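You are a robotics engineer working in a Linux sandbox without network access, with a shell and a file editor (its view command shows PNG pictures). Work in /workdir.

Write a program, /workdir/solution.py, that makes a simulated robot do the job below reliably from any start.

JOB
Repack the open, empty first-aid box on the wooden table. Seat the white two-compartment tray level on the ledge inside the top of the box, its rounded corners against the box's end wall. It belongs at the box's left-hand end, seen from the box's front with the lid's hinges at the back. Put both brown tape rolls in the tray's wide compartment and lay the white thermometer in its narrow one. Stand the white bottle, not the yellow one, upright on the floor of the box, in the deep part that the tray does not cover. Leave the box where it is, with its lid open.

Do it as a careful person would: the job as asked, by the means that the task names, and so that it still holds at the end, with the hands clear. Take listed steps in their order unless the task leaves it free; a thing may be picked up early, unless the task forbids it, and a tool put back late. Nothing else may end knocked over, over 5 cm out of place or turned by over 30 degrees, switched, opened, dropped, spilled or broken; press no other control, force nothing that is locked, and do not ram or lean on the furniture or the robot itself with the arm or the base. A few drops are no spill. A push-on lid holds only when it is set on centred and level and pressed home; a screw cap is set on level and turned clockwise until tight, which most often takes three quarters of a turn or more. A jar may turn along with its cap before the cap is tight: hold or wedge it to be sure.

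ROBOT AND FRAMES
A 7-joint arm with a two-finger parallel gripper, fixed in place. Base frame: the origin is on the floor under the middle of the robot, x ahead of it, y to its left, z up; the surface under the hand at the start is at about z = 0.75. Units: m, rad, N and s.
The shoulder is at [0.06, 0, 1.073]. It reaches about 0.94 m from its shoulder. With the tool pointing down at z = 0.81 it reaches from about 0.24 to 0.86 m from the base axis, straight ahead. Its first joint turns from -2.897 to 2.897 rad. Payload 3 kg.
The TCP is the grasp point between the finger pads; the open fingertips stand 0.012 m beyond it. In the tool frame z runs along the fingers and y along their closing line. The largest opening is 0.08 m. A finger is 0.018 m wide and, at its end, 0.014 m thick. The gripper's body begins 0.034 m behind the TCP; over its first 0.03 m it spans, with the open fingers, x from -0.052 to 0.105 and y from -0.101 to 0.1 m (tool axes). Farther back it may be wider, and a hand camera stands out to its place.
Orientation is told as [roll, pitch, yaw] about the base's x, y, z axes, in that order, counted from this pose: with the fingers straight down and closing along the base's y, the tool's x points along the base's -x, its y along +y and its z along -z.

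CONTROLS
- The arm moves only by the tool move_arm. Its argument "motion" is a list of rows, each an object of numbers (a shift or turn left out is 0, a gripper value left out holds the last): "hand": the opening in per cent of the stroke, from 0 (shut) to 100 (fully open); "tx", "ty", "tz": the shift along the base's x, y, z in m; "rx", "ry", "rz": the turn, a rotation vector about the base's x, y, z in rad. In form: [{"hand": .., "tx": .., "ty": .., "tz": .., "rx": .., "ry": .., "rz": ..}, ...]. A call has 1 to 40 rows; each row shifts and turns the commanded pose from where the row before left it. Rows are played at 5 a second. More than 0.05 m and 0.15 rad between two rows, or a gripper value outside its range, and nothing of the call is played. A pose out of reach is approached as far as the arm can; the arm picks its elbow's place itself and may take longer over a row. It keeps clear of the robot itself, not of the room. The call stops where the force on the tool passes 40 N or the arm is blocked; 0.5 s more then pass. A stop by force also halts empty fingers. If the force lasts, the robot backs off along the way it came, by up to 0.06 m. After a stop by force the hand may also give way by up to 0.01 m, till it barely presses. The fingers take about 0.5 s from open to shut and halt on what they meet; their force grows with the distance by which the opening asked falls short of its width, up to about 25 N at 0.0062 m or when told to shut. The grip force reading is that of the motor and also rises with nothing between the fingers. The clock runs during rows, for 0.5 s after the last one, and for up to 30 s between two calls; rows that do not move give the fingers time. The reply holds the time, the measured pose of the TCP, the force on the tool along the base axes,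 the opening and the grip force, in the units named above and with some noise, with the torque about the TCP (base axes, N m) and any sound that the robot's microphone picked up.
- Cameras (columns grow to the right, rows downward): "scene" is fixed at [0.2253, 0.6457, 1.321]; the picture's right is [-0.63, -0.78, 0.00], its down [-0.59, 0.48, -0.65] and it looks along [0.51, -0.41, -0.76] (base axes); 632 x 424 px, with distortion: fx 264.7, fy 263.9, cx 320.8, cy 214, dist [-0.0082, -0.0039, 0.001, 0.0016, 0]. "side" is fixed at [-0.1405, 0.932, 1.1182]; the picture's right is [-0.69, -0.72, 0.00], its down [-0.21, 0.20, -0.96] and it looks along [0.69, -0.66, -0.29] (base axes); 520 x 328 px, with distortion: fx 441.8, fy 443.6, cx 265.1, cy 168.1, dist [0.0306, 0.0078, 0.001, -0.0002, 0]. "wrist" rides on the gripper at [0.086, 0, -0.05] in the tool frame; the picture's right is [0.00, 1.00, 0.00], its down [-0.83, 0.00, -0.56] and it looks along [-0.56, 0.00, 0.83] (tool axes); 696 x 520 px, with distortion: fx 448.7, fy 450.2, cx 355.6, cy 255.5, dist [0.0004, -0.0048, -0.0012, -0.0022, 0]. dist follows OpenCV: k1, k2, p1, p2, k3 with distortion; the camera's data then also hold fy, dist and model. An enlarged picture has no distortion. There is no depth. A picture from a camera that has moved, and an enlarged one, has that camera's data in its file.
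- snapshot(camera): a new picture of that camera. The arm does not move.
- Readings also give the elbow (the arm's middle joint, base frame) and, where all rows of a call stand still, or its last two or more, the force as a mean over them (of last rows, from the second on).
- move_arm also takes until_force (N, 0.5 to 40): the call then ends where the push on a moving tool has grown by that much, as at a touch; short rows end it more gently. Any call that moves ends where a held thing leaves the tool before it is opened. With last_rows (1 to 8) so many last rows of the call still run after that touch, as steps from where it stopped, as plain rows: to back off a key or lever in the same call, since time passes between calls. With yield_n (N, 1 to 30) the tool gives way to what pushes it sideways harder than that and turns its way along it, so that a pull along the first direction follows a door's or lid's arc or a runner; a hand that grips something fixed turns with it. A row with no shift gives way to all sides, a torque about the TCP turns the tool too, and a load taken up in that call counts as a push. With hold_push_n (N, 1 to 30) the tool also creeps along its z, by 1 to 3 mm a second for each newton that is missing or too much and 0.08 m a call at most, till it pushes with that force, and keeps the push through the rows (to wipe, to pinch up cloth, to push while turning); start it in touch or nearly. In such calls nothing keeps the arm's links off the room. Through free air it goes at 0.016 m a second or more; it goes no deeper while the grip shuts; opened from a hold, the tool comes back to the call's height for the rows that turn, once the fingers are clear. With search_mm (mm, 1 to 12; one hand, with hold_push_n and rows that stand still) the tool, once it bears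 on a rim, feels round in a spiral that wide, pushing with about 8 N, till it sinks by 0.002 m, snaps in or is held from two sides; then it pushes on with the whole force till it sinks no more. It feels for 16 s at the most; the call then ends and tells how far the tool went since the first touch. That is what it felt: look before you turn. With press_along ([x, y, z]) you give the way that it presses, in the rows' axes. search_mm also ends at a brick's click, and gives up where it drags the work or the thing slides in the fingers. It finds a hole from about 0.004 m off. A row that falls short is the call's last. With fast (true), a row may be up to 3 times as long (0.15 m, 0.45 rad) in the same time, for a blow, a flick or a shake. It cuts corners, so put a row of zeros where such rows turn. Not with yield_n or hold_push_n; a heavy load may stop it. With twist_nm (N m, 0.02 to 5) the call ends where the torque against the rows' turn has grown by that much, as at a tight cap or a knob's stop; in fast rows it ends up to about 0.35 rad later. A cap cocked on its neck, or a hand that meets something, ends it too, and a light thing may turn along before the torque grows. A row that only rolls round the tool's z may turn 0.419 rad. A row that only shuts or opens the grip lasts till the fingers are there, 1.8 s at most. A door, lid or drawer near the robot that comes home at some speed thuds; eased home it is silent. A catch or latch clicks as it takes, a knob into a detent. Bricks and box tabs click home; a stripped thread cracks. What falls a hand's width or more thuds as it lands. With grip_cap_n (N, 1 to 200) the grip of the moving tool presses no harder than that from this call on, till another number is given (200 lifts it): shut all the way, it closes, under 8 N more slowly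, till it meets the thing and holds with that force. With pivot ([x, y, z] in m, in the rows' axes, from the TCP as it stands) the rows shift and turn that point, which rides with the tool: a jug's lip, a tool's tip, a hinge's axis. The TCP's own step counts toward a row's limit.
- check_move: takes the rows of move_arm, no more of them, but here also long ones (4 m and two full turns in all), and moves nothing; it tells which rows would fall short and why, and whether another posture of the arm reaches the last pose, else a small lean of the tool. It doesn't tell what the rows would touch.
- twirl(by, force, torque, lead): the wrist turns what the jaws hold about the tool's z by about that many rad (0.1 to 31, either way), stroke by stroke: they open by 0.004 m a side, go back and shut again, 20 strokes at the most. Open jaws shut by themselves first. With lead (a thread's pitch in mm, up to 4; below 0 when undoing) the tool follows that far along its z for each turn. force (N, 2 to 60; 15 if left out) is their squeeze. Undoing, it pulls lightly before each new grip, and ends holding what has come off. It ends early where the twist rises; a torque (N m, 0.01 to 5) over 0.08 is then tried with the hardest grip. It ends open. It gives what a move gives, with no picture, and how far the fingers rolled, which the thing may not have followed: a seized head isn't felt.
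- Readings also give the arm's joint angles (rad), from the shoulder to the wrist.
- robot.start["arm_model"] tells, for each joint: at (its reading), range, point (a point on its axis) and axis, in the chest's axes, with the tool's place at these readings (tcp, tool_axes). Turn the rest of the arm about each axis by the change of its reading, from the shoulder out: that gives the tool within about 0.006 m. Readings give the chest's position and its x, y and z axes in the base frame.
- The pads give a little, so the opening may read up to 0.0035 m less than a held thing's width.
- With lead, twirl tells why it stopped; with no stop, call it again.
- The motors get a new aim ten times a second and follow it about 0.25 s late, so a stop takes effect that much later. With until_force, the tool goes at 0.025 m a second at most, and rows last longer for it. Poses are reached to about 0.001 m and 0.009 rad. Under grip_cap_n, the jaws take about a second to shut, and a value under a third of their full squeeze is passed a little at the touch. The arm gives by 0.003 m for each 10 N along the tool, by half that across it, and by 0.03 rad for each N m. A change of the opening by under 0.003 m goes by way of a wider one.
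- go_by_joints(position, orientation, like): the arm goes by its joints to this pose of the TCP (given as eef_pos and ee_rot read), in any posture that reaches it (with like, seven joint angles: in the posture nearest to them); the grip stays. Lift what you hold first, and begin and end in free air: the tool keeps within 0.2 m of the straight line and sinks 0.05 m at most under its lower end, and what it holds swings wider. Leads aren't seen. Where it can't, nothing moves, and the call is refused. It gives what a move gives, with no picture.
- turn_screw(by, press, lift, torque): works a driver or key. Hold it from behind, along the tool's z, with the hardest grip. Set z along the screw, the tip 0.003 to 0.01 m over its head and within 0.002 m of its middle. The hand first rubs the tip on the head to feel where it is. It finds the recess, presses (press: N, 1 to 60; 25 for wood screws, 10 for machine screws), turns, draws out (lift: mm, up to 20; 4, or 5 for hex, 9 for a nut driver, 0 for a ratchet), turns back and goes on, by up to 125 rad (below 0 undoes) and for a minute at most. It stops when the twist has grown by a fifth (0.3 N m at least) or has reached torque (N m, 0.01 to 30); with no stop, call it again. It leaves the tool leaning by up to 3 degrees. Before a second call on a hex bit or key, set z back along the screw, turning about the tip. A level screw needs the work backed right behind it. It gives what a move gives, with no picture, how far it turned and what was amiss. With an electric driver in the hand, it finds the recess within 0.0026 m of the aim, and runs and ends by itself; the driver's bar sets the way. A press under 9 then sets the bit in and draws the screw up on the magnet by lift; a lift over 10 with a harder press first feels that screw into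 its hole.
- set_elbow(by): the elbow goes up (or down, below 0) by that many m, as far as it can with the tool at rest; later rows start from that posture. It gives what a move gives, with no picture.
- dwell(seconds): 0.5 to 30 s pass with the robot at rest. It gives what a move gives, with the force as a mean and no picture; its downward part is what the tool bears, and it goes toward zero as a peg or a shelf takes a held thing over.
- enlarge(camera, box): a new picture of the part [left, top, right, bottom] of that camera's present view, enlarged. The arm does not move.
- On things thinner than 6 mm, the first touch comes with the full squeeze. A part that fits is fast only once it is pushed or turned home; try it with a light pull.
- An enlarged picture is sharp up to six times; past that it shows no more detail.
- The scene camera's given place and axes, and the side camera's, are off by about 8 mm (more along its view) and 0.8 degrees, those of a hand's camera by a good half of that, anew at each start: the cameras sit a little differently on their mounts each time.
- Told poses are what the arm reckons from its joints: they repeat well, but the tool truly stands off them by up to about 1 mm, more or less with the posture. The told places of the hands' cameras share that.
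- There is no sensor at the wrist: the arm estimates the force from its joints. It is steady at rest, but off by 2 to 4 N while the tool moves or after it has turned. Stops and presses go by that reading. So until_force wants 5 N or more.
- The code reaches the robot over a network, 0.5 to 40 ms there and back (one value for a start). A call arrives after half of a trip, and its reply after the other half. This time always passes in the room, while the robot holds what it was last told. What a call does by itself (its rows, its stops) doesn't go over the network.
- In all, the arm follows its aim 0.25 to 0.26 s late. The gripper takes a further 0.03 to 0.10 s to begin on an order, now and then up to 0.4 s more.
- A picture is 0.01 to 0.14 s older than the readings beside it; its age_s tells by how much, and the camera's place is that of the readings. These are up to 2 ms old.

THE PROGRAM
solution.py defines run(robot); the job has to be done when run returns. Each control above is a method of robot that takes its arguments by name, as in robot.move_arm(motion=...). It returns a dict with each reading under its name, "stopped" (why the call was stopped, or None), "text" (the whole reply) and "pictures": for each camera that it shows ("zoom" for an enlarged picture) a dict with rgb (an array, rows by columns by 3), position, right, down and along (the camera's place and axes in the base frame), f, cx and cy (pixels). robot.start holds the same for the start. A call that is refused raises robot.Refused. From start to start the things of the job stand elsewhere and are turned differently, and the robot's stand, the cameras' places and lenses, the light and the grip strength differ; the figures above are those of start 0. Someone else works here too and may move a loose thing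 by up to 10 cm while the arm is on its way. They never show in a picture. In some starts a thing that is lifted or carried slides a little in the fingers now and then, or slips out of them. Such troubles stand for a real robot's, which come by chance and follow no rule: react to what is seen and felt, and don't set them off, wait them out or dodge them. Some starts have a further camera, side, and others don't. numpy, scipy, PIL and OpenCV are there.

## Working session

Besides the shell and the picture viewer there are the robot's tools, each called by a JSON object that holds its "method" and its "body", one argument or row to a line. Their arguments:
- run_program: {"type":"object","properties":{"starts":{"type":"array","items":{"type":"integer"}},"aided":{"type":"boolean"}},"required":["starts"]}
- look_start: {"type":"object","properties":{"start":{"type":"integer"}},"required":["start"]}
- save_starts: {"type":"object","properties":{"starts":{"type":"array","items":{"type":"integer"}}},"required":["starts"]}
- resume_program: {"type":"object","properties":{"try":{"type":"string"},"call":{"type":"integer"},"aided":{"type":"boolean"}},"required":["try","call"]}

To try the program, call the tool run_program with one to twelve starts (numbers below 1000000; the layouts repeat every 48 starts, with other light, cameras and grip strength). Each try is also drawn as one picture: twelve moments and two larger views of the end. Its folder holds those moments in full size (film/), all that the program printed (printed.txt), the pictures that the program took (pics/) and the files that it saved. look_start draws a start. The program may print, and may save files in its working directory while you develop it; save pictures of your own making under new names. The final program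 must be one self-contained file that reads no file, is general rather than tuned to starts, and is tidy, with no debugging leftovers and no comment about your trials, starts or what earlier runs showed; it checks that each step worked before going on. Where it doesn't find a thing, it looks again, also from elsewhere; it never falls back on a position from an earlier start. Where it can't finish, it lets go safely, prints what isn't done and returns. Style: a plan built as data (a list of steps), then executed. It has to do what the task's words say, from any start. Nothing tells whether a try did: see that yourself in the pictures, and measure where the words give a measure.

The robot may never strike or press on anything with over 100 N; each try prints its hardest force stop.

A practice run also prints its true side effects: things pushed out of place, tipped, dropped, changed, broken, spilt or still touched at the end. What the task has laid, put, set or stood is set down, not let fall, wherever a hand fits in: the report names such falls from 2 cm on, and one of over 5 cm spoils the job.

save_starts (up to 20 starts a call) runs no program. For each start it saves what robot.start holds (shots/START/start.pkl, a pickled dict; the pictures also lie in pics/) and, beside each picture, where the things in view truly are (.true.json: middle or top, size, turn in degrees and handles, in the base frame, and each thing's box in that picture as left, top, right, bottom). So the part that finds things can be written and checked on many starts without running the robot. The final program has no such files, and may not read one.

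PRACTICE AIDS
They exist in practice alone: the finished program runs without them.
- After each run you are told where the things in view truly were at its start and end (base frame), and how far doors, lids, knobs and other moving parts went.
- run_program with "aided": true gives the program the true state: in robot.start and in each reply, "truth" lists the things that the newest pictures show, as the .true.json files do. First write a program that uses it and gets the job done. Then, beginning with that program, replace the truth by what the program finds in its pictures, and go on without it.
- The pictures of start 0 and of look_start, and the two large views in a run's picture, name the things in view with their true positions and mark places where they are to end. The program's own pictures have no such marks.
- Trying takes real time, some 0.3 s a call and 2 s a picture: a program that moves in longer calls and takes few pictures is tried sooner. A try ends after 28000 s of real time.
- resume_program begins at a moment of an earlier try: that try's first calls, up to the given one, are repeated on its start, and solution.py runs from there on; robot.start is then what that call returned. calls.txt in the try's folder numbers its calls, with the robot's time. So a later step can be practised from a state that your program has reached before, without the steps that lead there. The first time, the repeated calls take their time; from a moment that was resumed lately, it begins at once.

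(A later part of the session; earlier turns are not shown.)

```bash
cd /workdir; cat src/40_planner.py
```

```text
# ---------------------------------------------------------------------------------------------
# Room: what is in the hand's way, as distances to things that reach down to the table
# ---------------------------------------------------------------------------------------------

CLUTTER_HEIGHT, MAP_HALF, MAP_CELL = 0.03, 1.1, 0.004
NORMALS = np.array([(np.cos(a) * np.cos(e), np.sin(a) * np.cos(e), np.sin(e))
                    for e, count in ((0, 24), (rad(25), 12), (rad(90), 1))
                    for a in np.linspace(0, 2 * np.pi, count, endpoint=False)], np.float32)


def outside_rounded(points, half_x, half_y, radius):
    """Signed level distance to a rounded rectangle."""
    dx, dy = abs(points[:, 0]) - half_x + radius, abs(points[:, 1]) - half_y + radius
    return np.hypot(np.maximum(dx, 0), np.maximum(dy, 0)) + np.minimum(np.maximum(dx, dy), 0) - radius


def box_distance(points):
    z = points[:, 2]
    lug = outside_rounded(points - [0, -0.088, 0], 0.031, 0.006, 0.001)
    outer = np.minimum(outside_rounded(points, *BOX_OUTER), lug)
    wall = np.max([outer, -outside_rounded(points, *BOX_OPENING), z - BOX_RIM], 0)
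    ledge = np.max([outer, -outside_rounded(points, *BOX_WELL), z - BOX_LEDGE], 0)
    lid = (HINGE_Y - points[:, 1]) * np.cos(LID_SLOPE) + np.clip(z - BOX_RIM, 0, 0.17) * np.sin(LID_SLOPE)
    return np.min([wall, ledge, np.maximum(outer, z - BOX_FLOOR), lid], 0)


def tray_distance(points):
    outer = outside_rounded(points, *TRAY_HALF, np.where(points[:, 0] < 0, *TRAY_CORNERS))
    wall = np.minimum(-outer - TRAY_WALL, abs(points[:, 0] - DIVIDER_X) - TRAY_WALL / 2)
    return np.maximum(outer, np.minimum(np.maximum(wall, points[:, 2] - TRAY_RIM), points[:, 2] - TRAY_FLOOR))


def thing_distance(thing, points):
    if thing.kind == "box":
        return box_distance(carry(inverse(thing.pose), points))
    if thing.kind == "tray" and tilt(thing.pose) < rad(30):
        return tray_distance(carry(inverse(thing.pose), points))
    result = np.full(len(points), 0.1)
    near = np.linalg.norm(points[:, :2] - thing.middle[:2], axis=1) < 0.17
    heights = points[near].astype(np.float32) @ NORMALS.T
    for part in thing.parts:
        result[near] = np.minimum(result[near], (heights - (part @ NORMALS.T).max(0)).max(1))
    return result


class Room:
    def __init__(self, things, table=None):
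        self.things, self.table = things, table

    def distance(self, points):
        result = np.full(len(points), 0.1)
        for thing in self.things:
            result = np.minimum(result, thing_distance(thing, points))
        return result

    def spare(self, poses, points, needs=0.0):
        """The least room to spare of the points, in each of the poses."""
        result = [(self.distance(carry(chunk, points).reshape(-1, 3)).reshape(len(chunk), -1) - needs).min(1)
                  for chunk in np.array_split(poses, len(poses) // 100 + 1) if len(chunk)]
        return np.concatenate(result) if result else np.zeros(0)

    def crowding(self, poses, points):
        """How near, from 0 to 1, the points come to the clutter on the table, in each of the poses."""
        points = carry(poses, points)
        spare = np.maximum(self.table.to_clutter(points), points[..., 2] - TABLE_Z - CLUTTER_HEIGHT)
        return ramp(spare.min(1), 0.012, 0.0)


class Table:
    """A map of where the table top has shown bare, and where only something unknown has shown."""

    def __init__(self):
        ticks = np.arange(-MAP_HALF, MAP_HALF, MAP_CELL)
        self.cells = block(ticks, ticks, (TABLE_Z,)).reshape(len(ticks), len(ticks), 3)
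        self.seen, self.bare = (np.zeros(self.cells.shape[:2], bool) for _ in range(2))

    def add(self, view, things):
        pixels = np.array([view.project(row) for row in self.cells])
        hidden = view.covered([part for thing in things for part in thing.parts], 5)
        self.seen |= view.at(view.free & ~hidden, pixels)
        self.bare |= view.at(view.free & (view.shows("wood") > 0.5), pixels)

    def _distance(self, clear, points):
        cells = np.clip((points[..., :2] + MAP_HALF) / MAP_CELL + 0.5, 0, len(clear) - 1).astype(int)
        return MAP_CELL * cv2.distanceTransform(clear.astype(np.uint8), cv2.DIST_L2, 5)[cells[..., 0], cells[..., 1]]

    def to_clutter(self, points):
        return self._distance(self.bare | ~self.seen, points)

    def bare_round(self, points):
        return self._distance(self.bare, points)


# ---------------------------------------------------------------------------------------------
# Paths
# ---------------------------------------------------------------------------------------------

TURNING_RADIUS = 0.6


def swing(arm, start, end):
    """Poses from start to end that go round the shoulder and roll the wrist the way it can go."""
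    def polar(frame):
        point = frame[:3, 3]
        lean = Rotation.align_vectors([frame[:3, 2]], [[0, 0, -1]])[0]
        yaw = heading(lean.inv().as_matrix() @ frame[:3, :3] @ TOOL_DOWN)
        own_lean = Rotation.from_euler("z", -yaw).apply(lean.as_rotvec())
        return np.r_[arm.bearing(point), arm.radius(point), point[2],
                     wrapped(yaw - arm.bearing(point), -np.mean(arm.roll_range)), own_lean]

    def framed(state):
        result = pose(*arm.point_at(*state[:3]), state[0] + state[3]) @ twist(np.r_[0, 0, 0, state[4:]])
        result[:3, :3] = result[:3, :3] @ TOOL_DOWN
        return result

    first, last = polar(start), polar(end)
    last[0] = wrapped(last[0], first[0])
    states = [first, last]
    if abs(last[0] - first[0]) > 0.2 or abs(last[3] - first[3]) > 0.5:
        states[1:1] = [np.r_[s[0], min(s[1], TURNING_RADIUS), s[2:]] for s in (first, last)]
    path = []
    for a, b in zip(states, states[1:]):
        d = b - a
        length = np.linalg.norm([d[0] * max(a[1], b[1]), d[1], d[2]])
        count = int(np.ceil(max(length / 0.035, np.hypot(d[0] + d[3], np.linalg.norm(d[4:])) / 0.12)))
        path += [a + d * k / count for k in range(count)]
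    return np.array([start] + [framed(state) for state in path[1:]] + [end])


def lifted(room, path, body, margin):
    """The path, raised where the points of body would not pass over everything."""
    lift = np.zeros(len(path))
    tight = np.ones(len(path), bool)
    while tight.any():
        tight[tight] = room.spare(shifted(path[tight], z=lift[tight]), body) < margin
        tight &= path[:, 2, 3] + lift < TABLE_Z + 0.3
        lift[tight] += 0.01
    along = np.r_[0, np.cumsum(np.linalg.norm(np.diff(path[:, :2, 3], axis=0), axis=1))]
    needed = np.where(lift > 0, path[:, 2, 3] + lift, 0)
    ramps = np.max(needed - 0.7 * np.maximum(abs(along - along[:, None]) - 0.04, 0), 1)
    return shifted(path, z=np.maximum(ramps - path[:, 2, 3], 0))


def eased(arm, path):
    """The path, with the poses that are awkward to reach moved toward the shoulder or away from it."""
    offsets = np.array(sorted(np.arange(-0.25, 0.2501, 0.01), key=abs))
    path = path.copy()
    for k in range(1, len(path) - 1):
        bearing, radius = arm.bearing(path[k, :3, 3]), arm.radius(path[k, :3, 3])
        usable = offsets[radius + offsets <= max(radius, TURNING_RADIUS + 0.05) + 1e-6]
        options = shifted(np.repeat(path[k:k + 1], len(usable), 0), usable * np.cos(bearing), usable * np.sin(bearing))
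        path[k] = options[np.argmax(np.minimum(arm.slack(options), -0.03))]
    return path


def route(arm, room, end, body, margin=0.02):
    """A path to a pose that is in reach all the way and keeps the points of body clear."""
    path = lifted(room, swing(arm, arm.aim, end), body, margin)
    path = lifted(room, eased(arm, path), body, margin)
    if room.spare(path[1:-1], body).min(initial=1) < 0:
        raise Setback("no clear way")
    rises, sinks = apart(path[0], arm.aim) > 0.001, apart(path[-1], end) > 0.001
    return [path[0]] * 2 * int(rises) + list(path[1:]) + [path[-1], end] * int(sinks)


def way_out(room, tool, body):
    """The least level shift that takes the points of body out from under the box's rim."""
    shifts = lathe(*[(radius, 0.0) for radius in np.arange(0, 0.041, 0.005)])[::2]
    spare = room.spare(shifted(np.repeat(tool[None], len(shifts), 0), *shifts.T), body)
    return shifts[np.argmax(np.minimum(spare, 0.008) - 0.3 * np.linalg.norm(shifts, axis=1))]


# ---------------------------------------------------------------------------------------------
# Grips
# ---------------------------------------------------------------------------------------------

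@dataclass
class Choices:
    poses: np.ndarray
    costs: np.ndarray


@dataclass
class Grips(Choices):
    """Poses of the tool in a thing's frame, with the thing's width there and the openings to use."""
    width: float
    opening: float
    release: float


def unzipped(options):
    return np.array([o[0] for o in options]).reshape(-1, 4, 4), np.array([o[1] for o in options], float)


def spins(frame, cost=0.0):
    """The poses of a round thing that look the same."""
    return [(frame @ pose(yaw=rad(yaw)), cost) for yaw in range(0, 360, 15)]


def tip_depth(lean):
    """How far below the TCP the fingertips reach when they lean by so many degrees."""
    return 0.012 * np.cos(rad(lean)) + 0.009 * np.sin(rad(abs(lean)))


def tray_grips(any_wall, off_centre):
    """In line with its middle, so that it hangs level; only two walls will do inside the box."""
    walls = [(DIVIDER_X, 0.0, 90, 0.0), (TRAY_HALF[0] - 0.001, 0.0, 90, 1.0)]
    if off_centre:
        walls += [(x, side * y, yaw, cost + 200 * y) for x, _, yaw, cost in walls
                  for y in (0.015, 0.03, 0.045, 0.06) for side in (-1, 1)]
    if any_wall:
        walls += [(0.001 - TRAY_HALF[0], 0.0, 90, 1.0)] + [(0.003, s * (TRAY_HALF[1] - 0.001), 0, 1.5) for s in (-1, 1)]
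    options = [(hand_pose((x, y, 0.024), rad(yaw + flip), rad(lean)), cost + abs(lean) / 16)
               for (x, y, yaw, cost), flip, lean in product(walls, (0, 180), range(-32, 33, 4))]
    return Grips(*unzipped(options), TRAY_WALL, 0.022, 0.010)


def across(z, slant, upright):
    """Grips on a round thing's axis that slant from it; on one that lies, the hand may face either way."""
    facings = ((0, 1),) if upright else ((0, 1), (180, -1))
    return [hand_pose((0, 0, z), rad(yaw), rad(side * slant)) for yaw, side in facings]


def roll_grips(upright):
    """Across the roll, whether it stands or lies on its side."""
    height, plumb = (0.023, 0) if upright else (ROLL_HEIGHT / 2, 90)
    options = [(grip, abs(lean) / 16) for lean in range(-40, 41, 8) for grip in across(height, plumb + lean, upright)]
    return Grips(*unzipped(options), 2 * ROLL_RADIUS, 0.054, 0.040)


def cap_grips(upright):
    """On the bottle's cap, with the fingertips just clear of its shoulder; a fallen bottle takes a slanting grip."""
    options = [(grip, abs(slant) / 16) for slant in (range(-30, 31, 6) if upright else range(36, 91, 6))
               for grip in across(0.093 + tip_depth(slant), slant, upright)]
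    return Grips(*unzipped(options), 2 * CAP_RADIUS, 0.05, 0.046)


def belly_grips():
    """Across a fallen bottle, to move it as it lies."""
    options = [(grip, abs(lean) / 16 + 60 * abs(z - 0.045))
               for z, lean in product((0.015, 0.03, 0.045, 0.06), range(-16, 17, 8))
               for grip in across(z, 90 + lean, False)]
    return Grips(*unzipped(options), 2 * BOTTLE_RADIUS, 0.062, 0.052)


def thermometer_grips(upright, anywhere):
    """At its back end, so that its tip can be put down in the tray; the middle does only for parking it.

    Where it lies on its edge, the pads keep off its button."""
    places = ((-0.052, -0.046, -0.04) if upright else (-0.036,)) + (-0.025, -0.01) * anywhere
    options = []
    for x, flip, lean in product(places, (0, 180), (-24, -15, -8, 0, 8, 15, 24)):
        grip = hand_pose((x, 0, (0.0012 if upright else 0.005) + tip_depth(lean)), rad(flip), rad(lean))
        cost = 150 * abs(x + (0.02 if anywhere else 0.04)) + abs(lean) / 8
        options.append((inverse(RESTS["thermometer"][not upright]) @ grip, cost))
    width = 2 * THERMOMETER_HALF if upright else THERMOMETER_HEIGHT
    return Grips(*unzipped(options), width, 0.036, width + 0.0074)


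def grips_on(thing, parking=False):
    if thing.kind == "tray":
        return tray_grips(any_wall=parking, off_centre=thing.parked or thing.askew)
    if thing.kind == "thermometer":
        return thermometer_grips(thing.upright, anywhere=parking)
    if thing.kind == "bottle":
        return belly_grips() if parking and not thing.upright else cap_grips(thing.upright)
    return roll_grips(thing.upright)


# ---------------------------------------------------------------------------------------------
# Goals
# ---------------------------------------------------------------------------------------------

def resting(thing):
    """How a thing is set down: the tray level, the others as they lie now."""
    return RESTS[thing.kind][thing.kind != "tray" and not thing.upright]


def seat_goals(things, _):
    return Choices(*unzipped([(things["box"].pose @ pose(SEAT_X, 0, BOX_LEDGE), 0.0)]))


def roll_goals(things, roll):
    """Places along the middle of the wide compartment; the first roll leaves room in front for the second."""
    tray = things["tray"]
    others = [thing for thing in things.values() if thing.kind == "roll" and thing is not roll and thing.views
              and np.linalg.norm(thing.middle[:2] - tray.middle[:2]) < 0.09]
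    options = []
    for y in np.arange(-0.048, 0.0481, 0.006):
        goal = tray.pose @ pose(WIDE_X, y, TRAY_FLOOR)
        gap = min((np.linalg.norm(goal[:2, 3] - other.middle[:2]) for other in others), default=1) - 2 * ROLL_RADIUS
        if gap > 0.002 + 0.004 * sum(not thing.upright for thing in others + [roll]):
            options += spins(goal, 2 * np.exp(-gap / 0.005) + 10 * abs(y) if others else 120 * abs(y - 0.018))
    poses, costs = unzipped(options)
    return Choices(poses @ resting(roll), costs)


def thermometer_goals(things, thermometer):
    """The fingers do not fit into the narrow compartment, so the tip is put down and the held end stays above."""
    options = []
    for yaw, slope, gap in product((-90, 90), (12, 15, 18, 21), (0.0, 0.003, 0.007)):
        goal = pose(NARROW_X, 0.005 * np.sign(yaw), 0, rad(yaw), rad(slope)) @ resting(thermometer)
        rise = TRAY_FLOOR + gap - carry(goal, np.vstack(SHAPES["thermometer"]))[:, 2].min()
        options.append((things["tray"].pose @ shifted(goal, z=rise), 200 * rise + 100 * gap))
    return Choices(*unzipped(options))


def bottle_goals(things, _):
    options = []
    for x, y in product((0.046, 0.058, 0.068), (-0.028, -0.014, 0.0)):
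        options += spins(things["box"].pose @ pose(x, y, BOX_FLOOR), 30 * np.hypot(x - 0.058, y))
    return Choices(*unzipped(options))


def parking_goals(arm, room, thing, wanted_gap):
    """Bare places on the table, near the thing and away from all others."""
    radius = np.linalg.norm(Thing(thing.kind, resting(thing)).points[:, :2], axis=1).max()
    spots = room.table.cells[::4, ::4].reshape(-1, 3)
    spots = spots[(abs(arm.radius(spots) - 0.54) < 0.2) & (room.table.bare_round(spots) > radius + 0.01)]
    others = np.vstack([other.points[::3, :2] for other in room.things])
    gaps = np.linalg.norm(spots[:, None, :2] - others, axis=2).min(1) - radius
    costs = 8 * np.linalg.norm(spots[:, :2] - thing.middle[:2], axis=1) + 60 * np.maximum(wanted_gap - gaps, 0)
    chosen = []
    for k in np.argsort(costs):
        if len(chosen) < 8 and gaps[k] > 0.02 and all(np.linalg.norm(spots[k] - spots[j]) > 0.04 for j in chosen):
            chosen.append(k)
    poses, costs = unzipped([option for k in chosen for option in spins(pose(*spots[k]), costs[k])[::2]])
    return Choices(poses @ resting(thing), costs)


# ---------------------------------------------------------------------------------------------
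# Choosing
# ---------------------------------------------------------------------------------------------

# How high above the grip the hand comes in at a thing's start, and at its goal.
RISES = {"tray": (0.13, 0.07), "roll": (0.1, 0.07), "thermometer": (0.1, 0.115), "bottle": (0.08, 0.125)}


@dataclass
class Move:
    """A thing's poses before and after, the grip that takes it from one to the other, and the view at that grip."""
    start: np.ndarray
    goal: np.ndarray
    grip: np.ndarray
    grips: Grips
    view: object = None


def pose_costs(arm, room, poses, opening, rise):
    """What speaks against coming down to each pose of the tool; infinite without reach or room."""
    points, needs = hand_points(opening)
    slack = np.minimum(arm.slack(poses), arm.slack(backed(poses, rise)))
    lowest = (poses[:, 2, :3] @ points.T + poses[:, 2, 3:] - needs).min(1) + 0.001
    spare = np.where((slack > 0) & (lowest > TABLE_Z), 0.1, -1.0)
    for height in np.linspace(0, rise, 4):
        usable = spare > 0
        spare[usable] = np.minimum(spare[usable], room.spare(backed(poses[usable], height), points, needs))
    costs = np.where(spare > 0, 2 * np.exp(-abs(slack) / 0.15) + 3 * np.exp(-abs(spare) / 0.004), np.inf)
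    costs[spare > 0] += 6 * room.crowding(poses[spare > 0], points)
    return costs


def best_ends(arm, room, ends, grips, opening, rise, turn_cost=0.0):
    """For each grip, the best of a thing's poses at one end of its way, and what that costs."""
    poses = (ends.poses[None] @ grips[:, None]).reshape(-1, 4, 4)
    turns = np.linalg.norm(poses[:, :3, :3] - arm.aim[:3, :3], axis=(1, 2))
    costs = (pose_costs(arm, room, poses, opening, rise) + turn_cost * turns).reshape(len(grips), -1) + ends.costs
    return ends.poses[costs.argmin(1)], costs.min(1)


def leading_on(arm, room, thing, stops, goals):
    """Those stops from which a thing can be taken on to a goal, with the cost of that added."""
    (rise, rise_at_goal), grips = RISES[thing.kind], grips_on(Thing(thing.kind, resting(thing)))
    if not len(stops.poses) or not len(goals.poses):
        return stops
    onward = grips.costs + best_ends(arm, room, goals, grips.poses, grips.release, rise_at_goal)[1]
    usable = np.isfinite(onward)
    if not usable.any():
        return stops
    poses = (stops.poses[:, None] @ grips.poses[usable]).reshape(-1, 4, 4)
    costs = (pose_costs(arm, room, poses, grips.opening, rise).reshape(len(stops.poses), -1) + onward[usable]).min(1)
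    return Choices(stops.poses[np.isfinite(costs)], (stops.costs + costs)[np.isfinite(costs)])


def best_move(arm, room, thing, grips, goals, turn_cost=0.2):
    """The easiest way to take a thing to one of its goals with one grip, or None."""
    rise, rise_at_goal = RISES[thing.kind]
    same = spins(thing.pose) if thing.kind in ROUND and thing.upright else [(thing.pose, 0.0)]
    starts, costs = best_ends(arm, room, Choices(*unzipped(same)), grips.poses, grips.opening, rise, turn_cost)
    usable = np.flatnonzero(np.isfinite(costs))
    if not len(usable) or not len(goals.poses):
        return None
    ends, more = best_ends(arm, room, goals, grips.poses[usable], grips.release, rise_at_goal)
    costs = (costs + grips.costs)[usable] + more
    best = costs.argmin()
    return Move(starts[usable[best]], ends[best], grips.poses[usable[best]], grips) if np.isfinite(costs[best]) else None
```

```bash
cd /workdir; cat src/45_vision.py
```

```text
# ---------------------------------------------------------------------------------------------
# Pictures
# ---------------------------------------------------------------------------------------------

def camera_pose(picture):
    result = np.eye(4)
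    result[:3] = np.array([picture[key] for key in ("right", "down", "along", "position")]).T
    return result


def brown(yellow, red, light):
    return ramp(red, 0.28, 0.42) * ramp(red, 1.1, 0.9)


def wood(yellow, red, light):
    return ramp(yellow, 0.25, 0.45) * ramp(yellow, 1.2, 1.0) * ramp(red, -0.05, 0.05) * ramp(red, 0.42, 0.3)


def green_label(yellow, red, light):
    dark = ramp(cv2.dilate(light, np.ones((41, 41))) - light, 0.5, 0.8)
    return cv2.dilate(ramp(red, 0.15, 0.1) * ramp(0.3 * yellow - red, 0.02, 0.06) * dark, np.ones((3, 3)))


SHADES = {
    "wood": wood, "brown": brown, "label": green_label,
    "not brown": lambda *planes: 1 - brown(*planes),
    "white": lambda yellow, red, light: ramp(np.hypot(yellow, red), 0.45, 0.25),
    "blue": lambda yellow, red, light: ramp(red, -0.1, -0.3) * ramp(yellow, 0.15, -0.1),
    "yellow": lambda yellow, red, light: ramp(yellow, 1.3, 1.8),
}


class Lens:
    """The wrist camera: its told seat on the tool, the error of that seat, and its colour cast."""

    def __init__(self, picture, tool, opening):
        self.seat = inverse(tool) @ camera_pose(picture)
        self.error = np.eye(4)
        self.cast = np.zeros(2)
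        view = View(picture, self, opening)
        fingers = ~view.free & (view.light > np.median(view.light[~view.free])) & (view.shows("wood") < 0.5)
        self.cast = np.array([np.median(view.yellow[fingers]), np.median(view.red[fingers])])


class View:
    """A picture of the wrist camera. Hues are ratios of colours, which shadows leave as they are."""

    def __init__(self, picture, lens, opening):
        self.lens, self.told = lens, camera_pose(picture)
        self.focal = np.array([picture["f"], picture.get("fy", picture["f"])])
        self.centre = np.array([picture["cx"], picture["cy"]])
        self.distortion = np.array(picture.get("dist", np.zeros(5)), float)
        logs = np.log(cv2.GaussianBlur(picture["rgb"].astype(np.float32), (0, 0), 0.8) + 4)
        self.yellow = (logs[..., 0] + logs[..., 1]) / 2 - logs[..., 2] - np.float32(lens.cast[0])
        self.red = logs[..., 0] - logs[..., 1] - np.float32(lens.cast[1])
        self.light = logs.mean(2)
        self.free = np.zeros(self.light.shape, bool)
        self.free[3:-3, 3:-3] = ~self.covered([carry(self.tool, part) for part in finger_parts(opening)], 6)[3:-3, 3:-3]

    @lru_cache(maxsize=8)
    def shows(self, colour):
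        """How well each pixel shows a colour, from 0 to 1."""
        return SHADES[colour](self.yellow, self.red, self.light)

    @property
    def camera(self):
        return self.told @ self.lens.error

    @property
    def tool(self):
        return self.told @ inverse(self.lens.seat)

    def project(self, points):
        camera = self.camera
        local = (points - camera[:3, 3]) @ camera[:3, :3]
        depth = np.maximum(local[..., 2], 1e-3)
        x, y = np.clip(local[..., 0] / depth, -2, 2), np.clip(local[..., 1] / depth, -2, 2)
        k1, k2, p1, p2, _ = self.distortion
        r = x * x + y * y
        gain = 1 + k1 * r + k2 * r * r
        return np.stack([x * gain + 2 * p1 * x * y + p2 * (r + 2 * x * x),
                         y * gain + 2 * p2 * x * y + p1 * (r + 2 * y * y)], -1) * self.focal + self.centre

    def on_level(self, pixels, z):
        """Where the rays through pixels meet a level plane."""
        flat = cv2.undistortPoints(((pixels - self.centre) / self.focal)[None], np.eye(3), self.distortion)
        rays = np.c_[flat.reshape(-1, 2), np.ones(len(pixels))] @ self.camera[:3, :3].T
        return self.camera[:3, 3] + rays * (z - self.camera[2, 3]) / np.minimum(rays[:, 2:], -1e-3)

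    def at(self, image, pixels):
        columns = np.clip(pixels[..., 0] + 0.5, 0, image.shape[1] - 1).astype(int)
        return image[np.clip(pixels[..., 1] + 0.5, 0, image.shape[0] - 1).astype(int), columns]

    def covered(self, parts, margin):
        """The pixels on which convex parts appear, or within a margin of them."""
        mask = np.zeros(self.light.shape, np.uint8)
        for part in parts:
            cv2.fillConvexPoly(mask, cv2.convexHull(self.project(part).round().astype(np.int32)), 1)
        return cv2.dilate(mask, np.ones((2 * margin + 1,) * 2, np.uint8)) > 0

    def change(self, image, pixels, normals, offsets):
        """By how much an image rises across each normal, at each offset along it."""
        ends = [pixels[:, None] + (offsets + side)[:, None] * normals[:, None] for side in (-1, 1)]
        before, after = (map_coordinates(image, [e[..., 1], e[..., 0]], order=1, mode="nearest") for e in ends)
        return after - before


# ---------------------------------------------------------------------------------------------
# Edges of things, and poses fitted to them
# ---------------------------------------------------------------------------------------------

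EDGE_SPACING, LEAST_CONTRAST, HUE_BLEED = 6.0, 0.008, 0.5
EDGE_TOLERANCE = 0.0008
LENS_PLAY = np.array([0.006, 0.006, 0.01, 0.012, 0.012, 0.012])
ON_LEVEL, ANY_WAY = np.array([0.02, 0.02, 0.0, 0.0, 0.0, 0.3]), np.array([0.02, 0.02, 0.02, 0.3, 0.3, 0.3])


def level_line(points, by_hue=False, up=1):
    return points[::up], np.tile([0.0, 0.0, up], (len(points), 1)), by_hue


def band(radius, z):
    return lathe((radius, z)), lathe((1.0, 0.0)), False


# Mixtures of yellow and red that rise from a thing to what lies round it.
HUES = {"roll": [(0.0, -1.0), (0.8, -0.8)]}
AGAINST_WOOD = [(0.9, 0.45)]

# Closed lines that show on a thing besides its outline, the way their surface faces, and whether hue marks them.
LINES = {
    "roll": [level_line(lathe((CORE_RADIUS, ROLL_HEIGHT)), True), level_line(lathe((CORE_RADIUS, 0.0)), True, -1)],
    "tray": [level_line(rounded(*TRAY_HALF, TRAY_RIM, *TRAY_CORNERS)),
             level_line(rounded(0.0395, 0.076, TRAY_RIM, 0.030, 0.0005) + [WIDE_X, 0, 0]),
             level_line(rounded(0.0205, 0.076, TRAY_RIM, 0.0005, 0.002) + [NARROW_X, 0, 0])],
    "thermometer": [level_line(lathe((0.0036, 0.0115)) + [-0.0535, 0, 0], True),
                    level_line(np.array([(0.052, 0.002, 0.0065), (0.026, 0.003, 0.0075),
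                                         (0.026, -0.003, 0.0075), (0.052, -0.002, 0.0065)]), True)],
    "bottle": [level_line(lathe((CAP_RADIUS, BOTTLE_HEIGHT))), band(BOTTLE_RADIUS, 0.008), band(BOTTLE_RADIUS, 0.056)],
}


def along_line(view, corners):
    """Evenly spaced points on a closed line, their outward normals in the picture, and the corners they follow."""
    corners = np.vstack([corners, corners[:1]])
    lengths = np.linalg.norm(np.diff(corners, axis=0), axis=1)
    distances = np.linalg.norm((corners[1:] + corners[:-1]) / 2 - view.camera[:3, 3], axis=1)
    run = np.r_[0, np.cumsum(lengths / distances * view.focal[0])]
    marks = np.arange(EDGE_SPACING / 2, run[-1], EDGE_SPACING)
    points = np.stack([np.interp(marks, run, axis) for axis in corners.T], 1)
    index = np.searchsorted(run, marks) - 1
    ahead = unit(view.project(points + 1e-4 * unit(corners[index + 1] - corners[index])) - view.project(points))
    return points, ahead[:, ::-1] * [1, -1], index


class Edges:
    """Points on a thing's outline that nothing hides, with their normals in a picture.

    Against the wood, the change of hue marks the outline. Where white stands against white
    (plain), changes of brightness count too, and so do the lines on the thing."""

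    def __init__(self, view, thing, others=(), plain=False):
        plain = plain or thing.askew
        self.view, self.kind, self.plain = view, thing.kind, plain
        self.pixels_per_metre = view.focal[0] / np.linalg.norm(thing.middle - view.camera[:3, 3])
        parts = thing.parts
        shapes = [view.project(part).astype(np.float32) for part in parts]
        hulls = [cv2.convexHull(shape, returnPoints=False)[:, 0] for shape in shapes]
        found = []
        for k, part in enumerate(parts):
            points, normals, _ = along_line(view, part[hulls[k]])
            rest = [shapes[j][hulls[j]] for j in range(len(parts)) if j != k]
            shown = np.array([all(cv2.pointPolygonTest(hull, pixel, True) < -1 for hull in rest)
                              for pixel in map(tuple, view.project(points))], bool)
            found.append((points[shown], normals[shown], np.ones(shown.sum(), bool)))
        for corners, facing, by_hue in LINES.get(thing.kind, []):
            points, normals, index = along_line(view, carry(thing.pose, corners))
            shown = np.sum(facing[index] @ thing.pose[:3, :3].T * unit(view.camera[:3, 3] - points), 1) > 0.25
            shown &= plain or by_hue
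            found.append((points[shown], -normals[shown], np.full(shown.sum(), by_hue)))
        points, normals, by_hue = (np.concatenate(column) for column in zip(*found))
        shown = view.at(view.free, view.project(points))
        holders = [other for other in others if other.kind in ("box", "tray") and other.kind != thing.kind]
        if holders and shown.any():
            toward = unit(view.camera[:3, 3] - points[shown])[:, None]
            rays = points[shown, None] + np.linspace(0.004, 0.12, 60)[:, None] * toward
            shown[shown] = Room(holders).distance(rays.reshape(-1, 3)).reshape(-1, 60).min(1) > 0.0003
        self.points, self.normals, self.by_hue = points[shown], normals[shown], by_hue[shown]

    def contrast(self, offsets):
        """How strong an edge of the right sort lies at each offset along each normal."""
        view, pixels = self.view, self.view.project(self.points)
        yellow, red = (view.change(image, pixels, self.normals, offsets + HUE_BLEED) for image in (view.yellow, view.red))
        hue = np.max([a * yellow + b * red for a, b in HUES.get(self.kind, AGAINST_WOOD)], 0)
        light = 0.35 * self.plain * abs(view.change(view.light, pixels, self.normals, offsets))
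        return np.where(self.by_hue[:, None], np.maximum(hue - 0.06, 0) + light * ramp(hue, -0.12, -0.06),
                        light * ramp(abs(hue), 0.2, 0.1))

    def offsets(self, window):
        """How far along its normal each point's edge lies, and how strong it is."""
        offsets = np.arange(-window - 1, window + 1.1, 0.5)
        contrast = self.contrast(offsets)
        peaks = (contrast[:, 1:-1] >= contrast[:, :-2]) & (contrast[:, 1:-1] > contrast[:, 2:])
        best = 1 + np.argmax(peaks * contrast[:, 1:-1] * np.exp(-(offsets[1:-1] / window) ** 2), 1)
        before, peak, after = (contrast[np.arange(len(best)), best + k] for k in (-1, 0, 1))
        finer = np.clip((before - after) / np.minimum(2 * (before + after - 2 * peak), -1e-9), -1, 1)
        return offsets[best] + 0.5 * finer, peak * peaks.any(1)

    def window(self, reach):
        return np.ceil(max(2.0, reach * self.pixels_per_metre))

    def match(self):
        """The share of the edges that show in their places; a miss counts less where no wood is behind."""
        tolerance = self.window(EDGE_TOLERANCE)
        offsets, strength = self.offsets(tolerance + 1)
        found = ramp(strength, 0.004, 0.025) * (abs(offsets) < tolerance)
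        behind = self.view.at(self.view.shows("wood"), self.view.project(self.points) + 3 * tolerance * self.normals)
        missed = (1 - found) * (1.0 if self.plain else 0.4 + 0.6 * behind)
        return found.sum() / (found.sum() + missed.sum() + 2)


def pull(edges, frame):
    """Pixels along their normals by which edges move for each unit of a twist in a frame."""
    pixels = edges.view.project(edges.points)
    slopes = np.stack([np.sum((edges.view.project(edges.points + 1e-5 * axis) - pixels) * edges.normals, 1) / 1e-5
                       for axis in frame[:3, :3].T], 1)
    return np.c_[slopes, np.cross(carry(inverse(frame), edges.points), slopes)]


def level_frame(thing):
    return pose(*thing.middle)


def fit(sightings, reach, others=(), plain=False, lens=None):
    """Move things, each given with its views, onto edges that lie within reach; with a lens, fit its error too."""
    plays = [ANY_WAY if thing.askew else ON_LEVEL for thing, _ in sightings]
    scale = np.concatenate(plays + [LENS_PLAY * (lens is not None)])
    frames = [level_frame(thing) for thing, _ in sightings]
    moved = np.zeros(len(scale))
    for reach in np.geomspace(reach, EDGE_TOLERANCE, 5 if lens is None else 9):
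        rows, wanted, windows = [], [], []
        for k, (thing, views) in enumerate(sightings):
            for view in views:
                edges = Edges(view, thing, others, plain)
                offsets, strength = edges.offsets(edges.window(reach))
                found = strength > LEAST_CONTRAST
                row = np.zeros((found.sum(), len(scale)))
                row[:, 6 * k:6 * k + 6] = pull(edges, frames[k])[found]
                row[:, -6:] = -pull(edges, view.camera)[found]
                rows.append(row * scale)
                wanted.append(offsets[found])
                windows.append(np.full(found.sum(), edges.window(reach)))
        rows, wanted, windows = np.vstack(rows), np.concatenate(wanted), np.concatenate(windows)
        step = np.zeros(len(scale))
        for share in np.geomspace(2.0, 0.35, 10):
            weights = 0.2 / (1 + ((wanted - rows @ step) / (share * windows)) ** 2) ** 2
            step = np.linalg.solve(rows.T * weights @ rows + np.eye(len(scale)), rows.T @ (weights * wanted) - moved)
        moved += step
        twists = [twist(vector) for vector in (step * scale).reshape(-1, 6)]
        for (thing, _), own, change in zip(sightings, frames, twists):
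            thing.pose = own @ change @ inverse(own) @ thing.pose
        if lens is not None:
            lens.error = lens.error @ twists[-1]


# ---------------------------------------------------------------------------------------------
# Finding things by their colours
# ---------------------------------------------------------------------------------------------

def on_axis(xs, z, ys=(0.0,)):
    return block(xs, ys, (z,))


# Points that show a colour from whichever side they are seen; the first of them leads the search.
COLOURS = {
    "box": [("white", np.vstack([[(0, -0.06, 0.05)], rounded(0.108, 0.062, 0.004, 0.029),
                                 rounded(0.123, 0.083, 0.097, 0.036)]))],
    "tray": [("white", np.vstack([[(0, 0, 0.016)], rounded(0.058, 0.073, 0.002, 0.027, 0.002)[::2],
                                  rounded(0.058, 0.073, 0.031, 0.027, 0.002)[1::2],
                                  block((-0.058, 0.0, 0.058), (-0.035, 0.0, 0.035), (0.016,))]))],
    "roll": [("brown", lathe((0.012, 0.004))[::2]), ("not brown", lathe((0.027, 0.012))[::2])],
    "thermometer": [("blue", np.vstack([on_axis((0.038, 0.029, 0.034, 0.043, 0.048), 0.0055), on_axis((-0.052,), 0.011)])),
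                    ("white", on_axis((-0.06, -0.045, -0.03, -0.015, 0.0), 0.0055, (-0.006, 0.006))),
                    ("white", on_axis((0.004, 0.010, 0.016), 0.0055))],
    "bottle": [("white", np.vstack([[(0, 0, 0.08)], lathe((0.014, 0.075), (0.008, 0.112))[::3]])),
               ("label", np.stack([lathe((0.018, z))[::3] for z in (0.012, 0.024, 0.036)], 1))],
}


def colour_match(view, poses, colour, points):
    """For each pose, the share of the points that show a colour; of each row of points one will do."""
    points = points.reshape(len(points), -1, 3)
    pixels = view.project(carry(poses, points.reshape(-1, 3))).reshape(len(poses), *points.shape[:2], 2)
    return np.where(view.at(view.free, pixels), view.at(view.shows(colour), pixels), 0.45).max(2).mean(1)


def surroundings(kind, rest):
    """Pairs of points round a resting thing, at its foot and top, of which one always shows the table."""
    points = carry(rest, np.vstack(SHAPES[kind]))
    grown = (points[:, None] + lathe((0.007, 0.0))[::2]).reshape(-1, 3)
    ring = evenly(cv2.convexHull(grown[:, :2].astype(np.float32))[:, 0], 32)
    ring = ring[ring[:, 1] < 0.02] if kind == "box" else ring
    pairs = np.stack([np.c_[ring, np.full(len(ring), z)] for z in (0.0, points[:, 2].max())], 1)
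    return carry(inverse(rest), pairs.reshape(-1, 3)).reshape(pairs.shape)


def likeness(view, kind, poses, around=None):
    """How well a picture's colours agree with a thing in each of the poses, from 0 to 1."""
    probes = COLOURS[kind] + ([] if around is None else [("wood", around)] * 2)
    shares = [colour_match(view, poses, *probe) for probe in probes]
    if kind == "bottle":
        end_on = abs(np.sum(poses[:, :3, 2] * unit(view.camera[:3, 3] - poses[:, :3, 3]), 1))
        shares[1] = np.maximum(shares[1], 0.8 * ramp(end_on, 0.85, 0.95))
    return np.prod(shares, 0) ** (2 / len(probes))


def best_apart(poses, scores, count):
    """The best poses that differ clearly from each other."""
    chosen = []
    while len(chosen) < count and scores.max(initial=0) > 0.2:
        best = poses[scores.argmax()]
        chosen.append(best)
        change = abs(poses - best)
        scores = np.where((change[:, :3, 3].max(1) < 0.025) & (change[:, :3, :3].max((1, 2)) < 0.5), 0, scores)
    return chosen


def find(view, kind, level=TABLE_Z, near=None, within=0.15, others=()):
    """What may be things of a kind that rest at a level, each with its score, the best first."""
    colour, lead = COLOURS[kind][0][0], COLOURS[kind][0][1][:1]
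    rows, columns = np.nonzero(((view.shows(colour) > 0.5) & view.free)[::2, ::2])
    if not len(rows):
        return []
    step = {"box": 0.016, "tray": 0.01, "bottle": 0.007}.get(kind, 0.003)
    found = []
    for rest in RESTS[kind]:
        around = surroundings(kind, rest) if level < TABLE_Z + 0.001 else None
        spots = view.on_level(2.0 * np.c_[columns, rows], level + carry(rest, lead)[0, 2])
        close = np.linalg.norm(spots[:, :2] - (view.camera[:2, 3] if near is None else near[:2]), axis=1)
        spots = step * np.unique(np.round(spots[close < (0.85 if near is None else within + 0.04), :2] / step), axis=0)
        yaws = [0] if kind in ROUND and tilt(rest) < 0.1 else range(0, 360, 5 if kind == "thermometer" else 12)
        poses, scores = [], []
        for yaw in yaws:
            turned = pose(0, 0, level, rad(yaw)) @ rest
            batch = shifted(np.repeat(turned[None], len(spots), 0), *(spots - carry(turned, lead)[0, :2]).T)
            if around is not None:
                batch = batch[colour_match(view, batch, "wood", around[::4]) > 0.3]
            poses.append(batch)
            scores.append(likeness(view, kind, batch, around))
        for guess in best_apart(np.concatenate(poses), np.concatenate(scores), 4):
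            for spread in (1.0, 0.5, 0.25):
                moves = scatter(150, spread * np.array([step, step, 0, 0, 0, 0.12 * (len(yaws) > 1)]))
                middle = level_frame(Thing(kind, guess))
                options = middle @ moves @ inverse(middle) @ guess
                guess = options[likeness(view, kind, options, around).argmax()]
            thing = Thing(kind, guess, [view])
            fit([(thing, [view])], 1.5 * step + 0.004, others, around is None)
            score = likeness(view, kind, thing.pose[None], around)[0] * Edges(view, thing, others, around is None).match()
            found.append((score * (1.0 if rest is RESTS[kind][0] else 0.85), thing))
    return sorted(found, key=lambda entry: -entry[0])


def scatter(count, spread):
    """Small moves, the first of them none."""
    vectors = np.random.default_rng(count).normal(size=(count, 6)) * spread
    vectors[0] = 0
    moves = np.tile(np.eye(4), (count, 1, 1))
    moves[:, :3, :3], moves[:, :3, 3] = Rotation.from_rotvec(vectors[:, 3:]).as_matrix(), vectors[:, :3]
    return moves


# ---------------------------------------------------------------------------------------------
# Finding a thing that has fallen askew
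# ---------------------------------------------------------------------------------------------

DIRECTIONS = 8
RIMS = np.array([evenly(line, 28) for line, _, _ in LINES["tray"][1:]])


def line_maps(view, blur):
    """For each of some directions, how near each pixel lies to an edge that runs that way."""
    down, right = np.gradient(view.light)
    maps = []
    for angle in np.pi * np.arange(DIRECTIONS) / DIRECTIONS:
        across, along = (abs(down * np.cos(a) - right * np.sin(a)) for a in (angle, angle + np.pi / 2))
        edges = ramp(cv2.GaussianBlur(across - 1.5 * along, (0, 0), 1.0), 0.001, 0.012) * view.free
        maps.append(cv2.GaussianBlur(cv2.dilate(edges.astype(np.float32), np.ones((blur, blur))), (0, 0), blur / 2))
    return np.stack(maps, -1)


def rim_match(view, maps, poses):
    """For each pose of the tray, the share of its rims that lie along edges."""
    pixels = view.project(carry(poses, RIMS.reshape(-1, 3))).reshape(len(poses), *RIMS.shape[:2], 2)
    ahead = np.roll(pixels, -1, 2) - pixels
    ways = np.round(np.arctan2(ahead[..., 1], ahead[..., 0]) / np.pi * DIRECTIONS).astype(int) % DIRECTIONS
    return np.take_along_axis(view.at(maps, pixels + ahead / 2), ways[..., None], -1).mean((1, 2, 3))


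def find_askew(views, guess, others):
    """The pose near a guess, at any height and slant, that fits several views best; narrowed down in rounds."""
    corners = np.vstack(SHAPES[guess.kind])[::3]
    poses = guess.pose @ scatter(60000, [0.045, 0.045, 0.025, 0.3, 0.3, 0.5])
    for blur, keep, spread in ((11, 400, 1.0), (9, 200, 0.7), (7, 100, 0.5), (5, 50, 0.3), (3, 25, 0.15), (3, 1, 0.0)):
        spare = np.minimum(Room(others).spare(poses, corners), carry(poses, corners)[..., 2].min(1) - TABLE_Z)
        poses = poses[spare > min(-0.003 - 0.008 * spread, np.percentile(spare, 90))]
        scores = np.ones(len(poses))
        for view in views:
            maps = line_maps(view, blur)
            scores *= np.concatenate([rim_match(view, maps, chunk) * likeness(view, guess.kind, chunk)
                                      for chunk in np.array_split(poses, len(poses) // 1000 + 1)])
        best = poses[np.argsort(-scores)[:keep]]
        poses = np.vstack([best, np.resize(best, (8000, 4, 4)) @ scatter(8000, spread * np.repeat([0.008, 0.12], 3))])
    thing = Thing(guess.kind, poses[0], views, askew=True)
    fit([(thing, views)], 0.004, others)
    return thing
```

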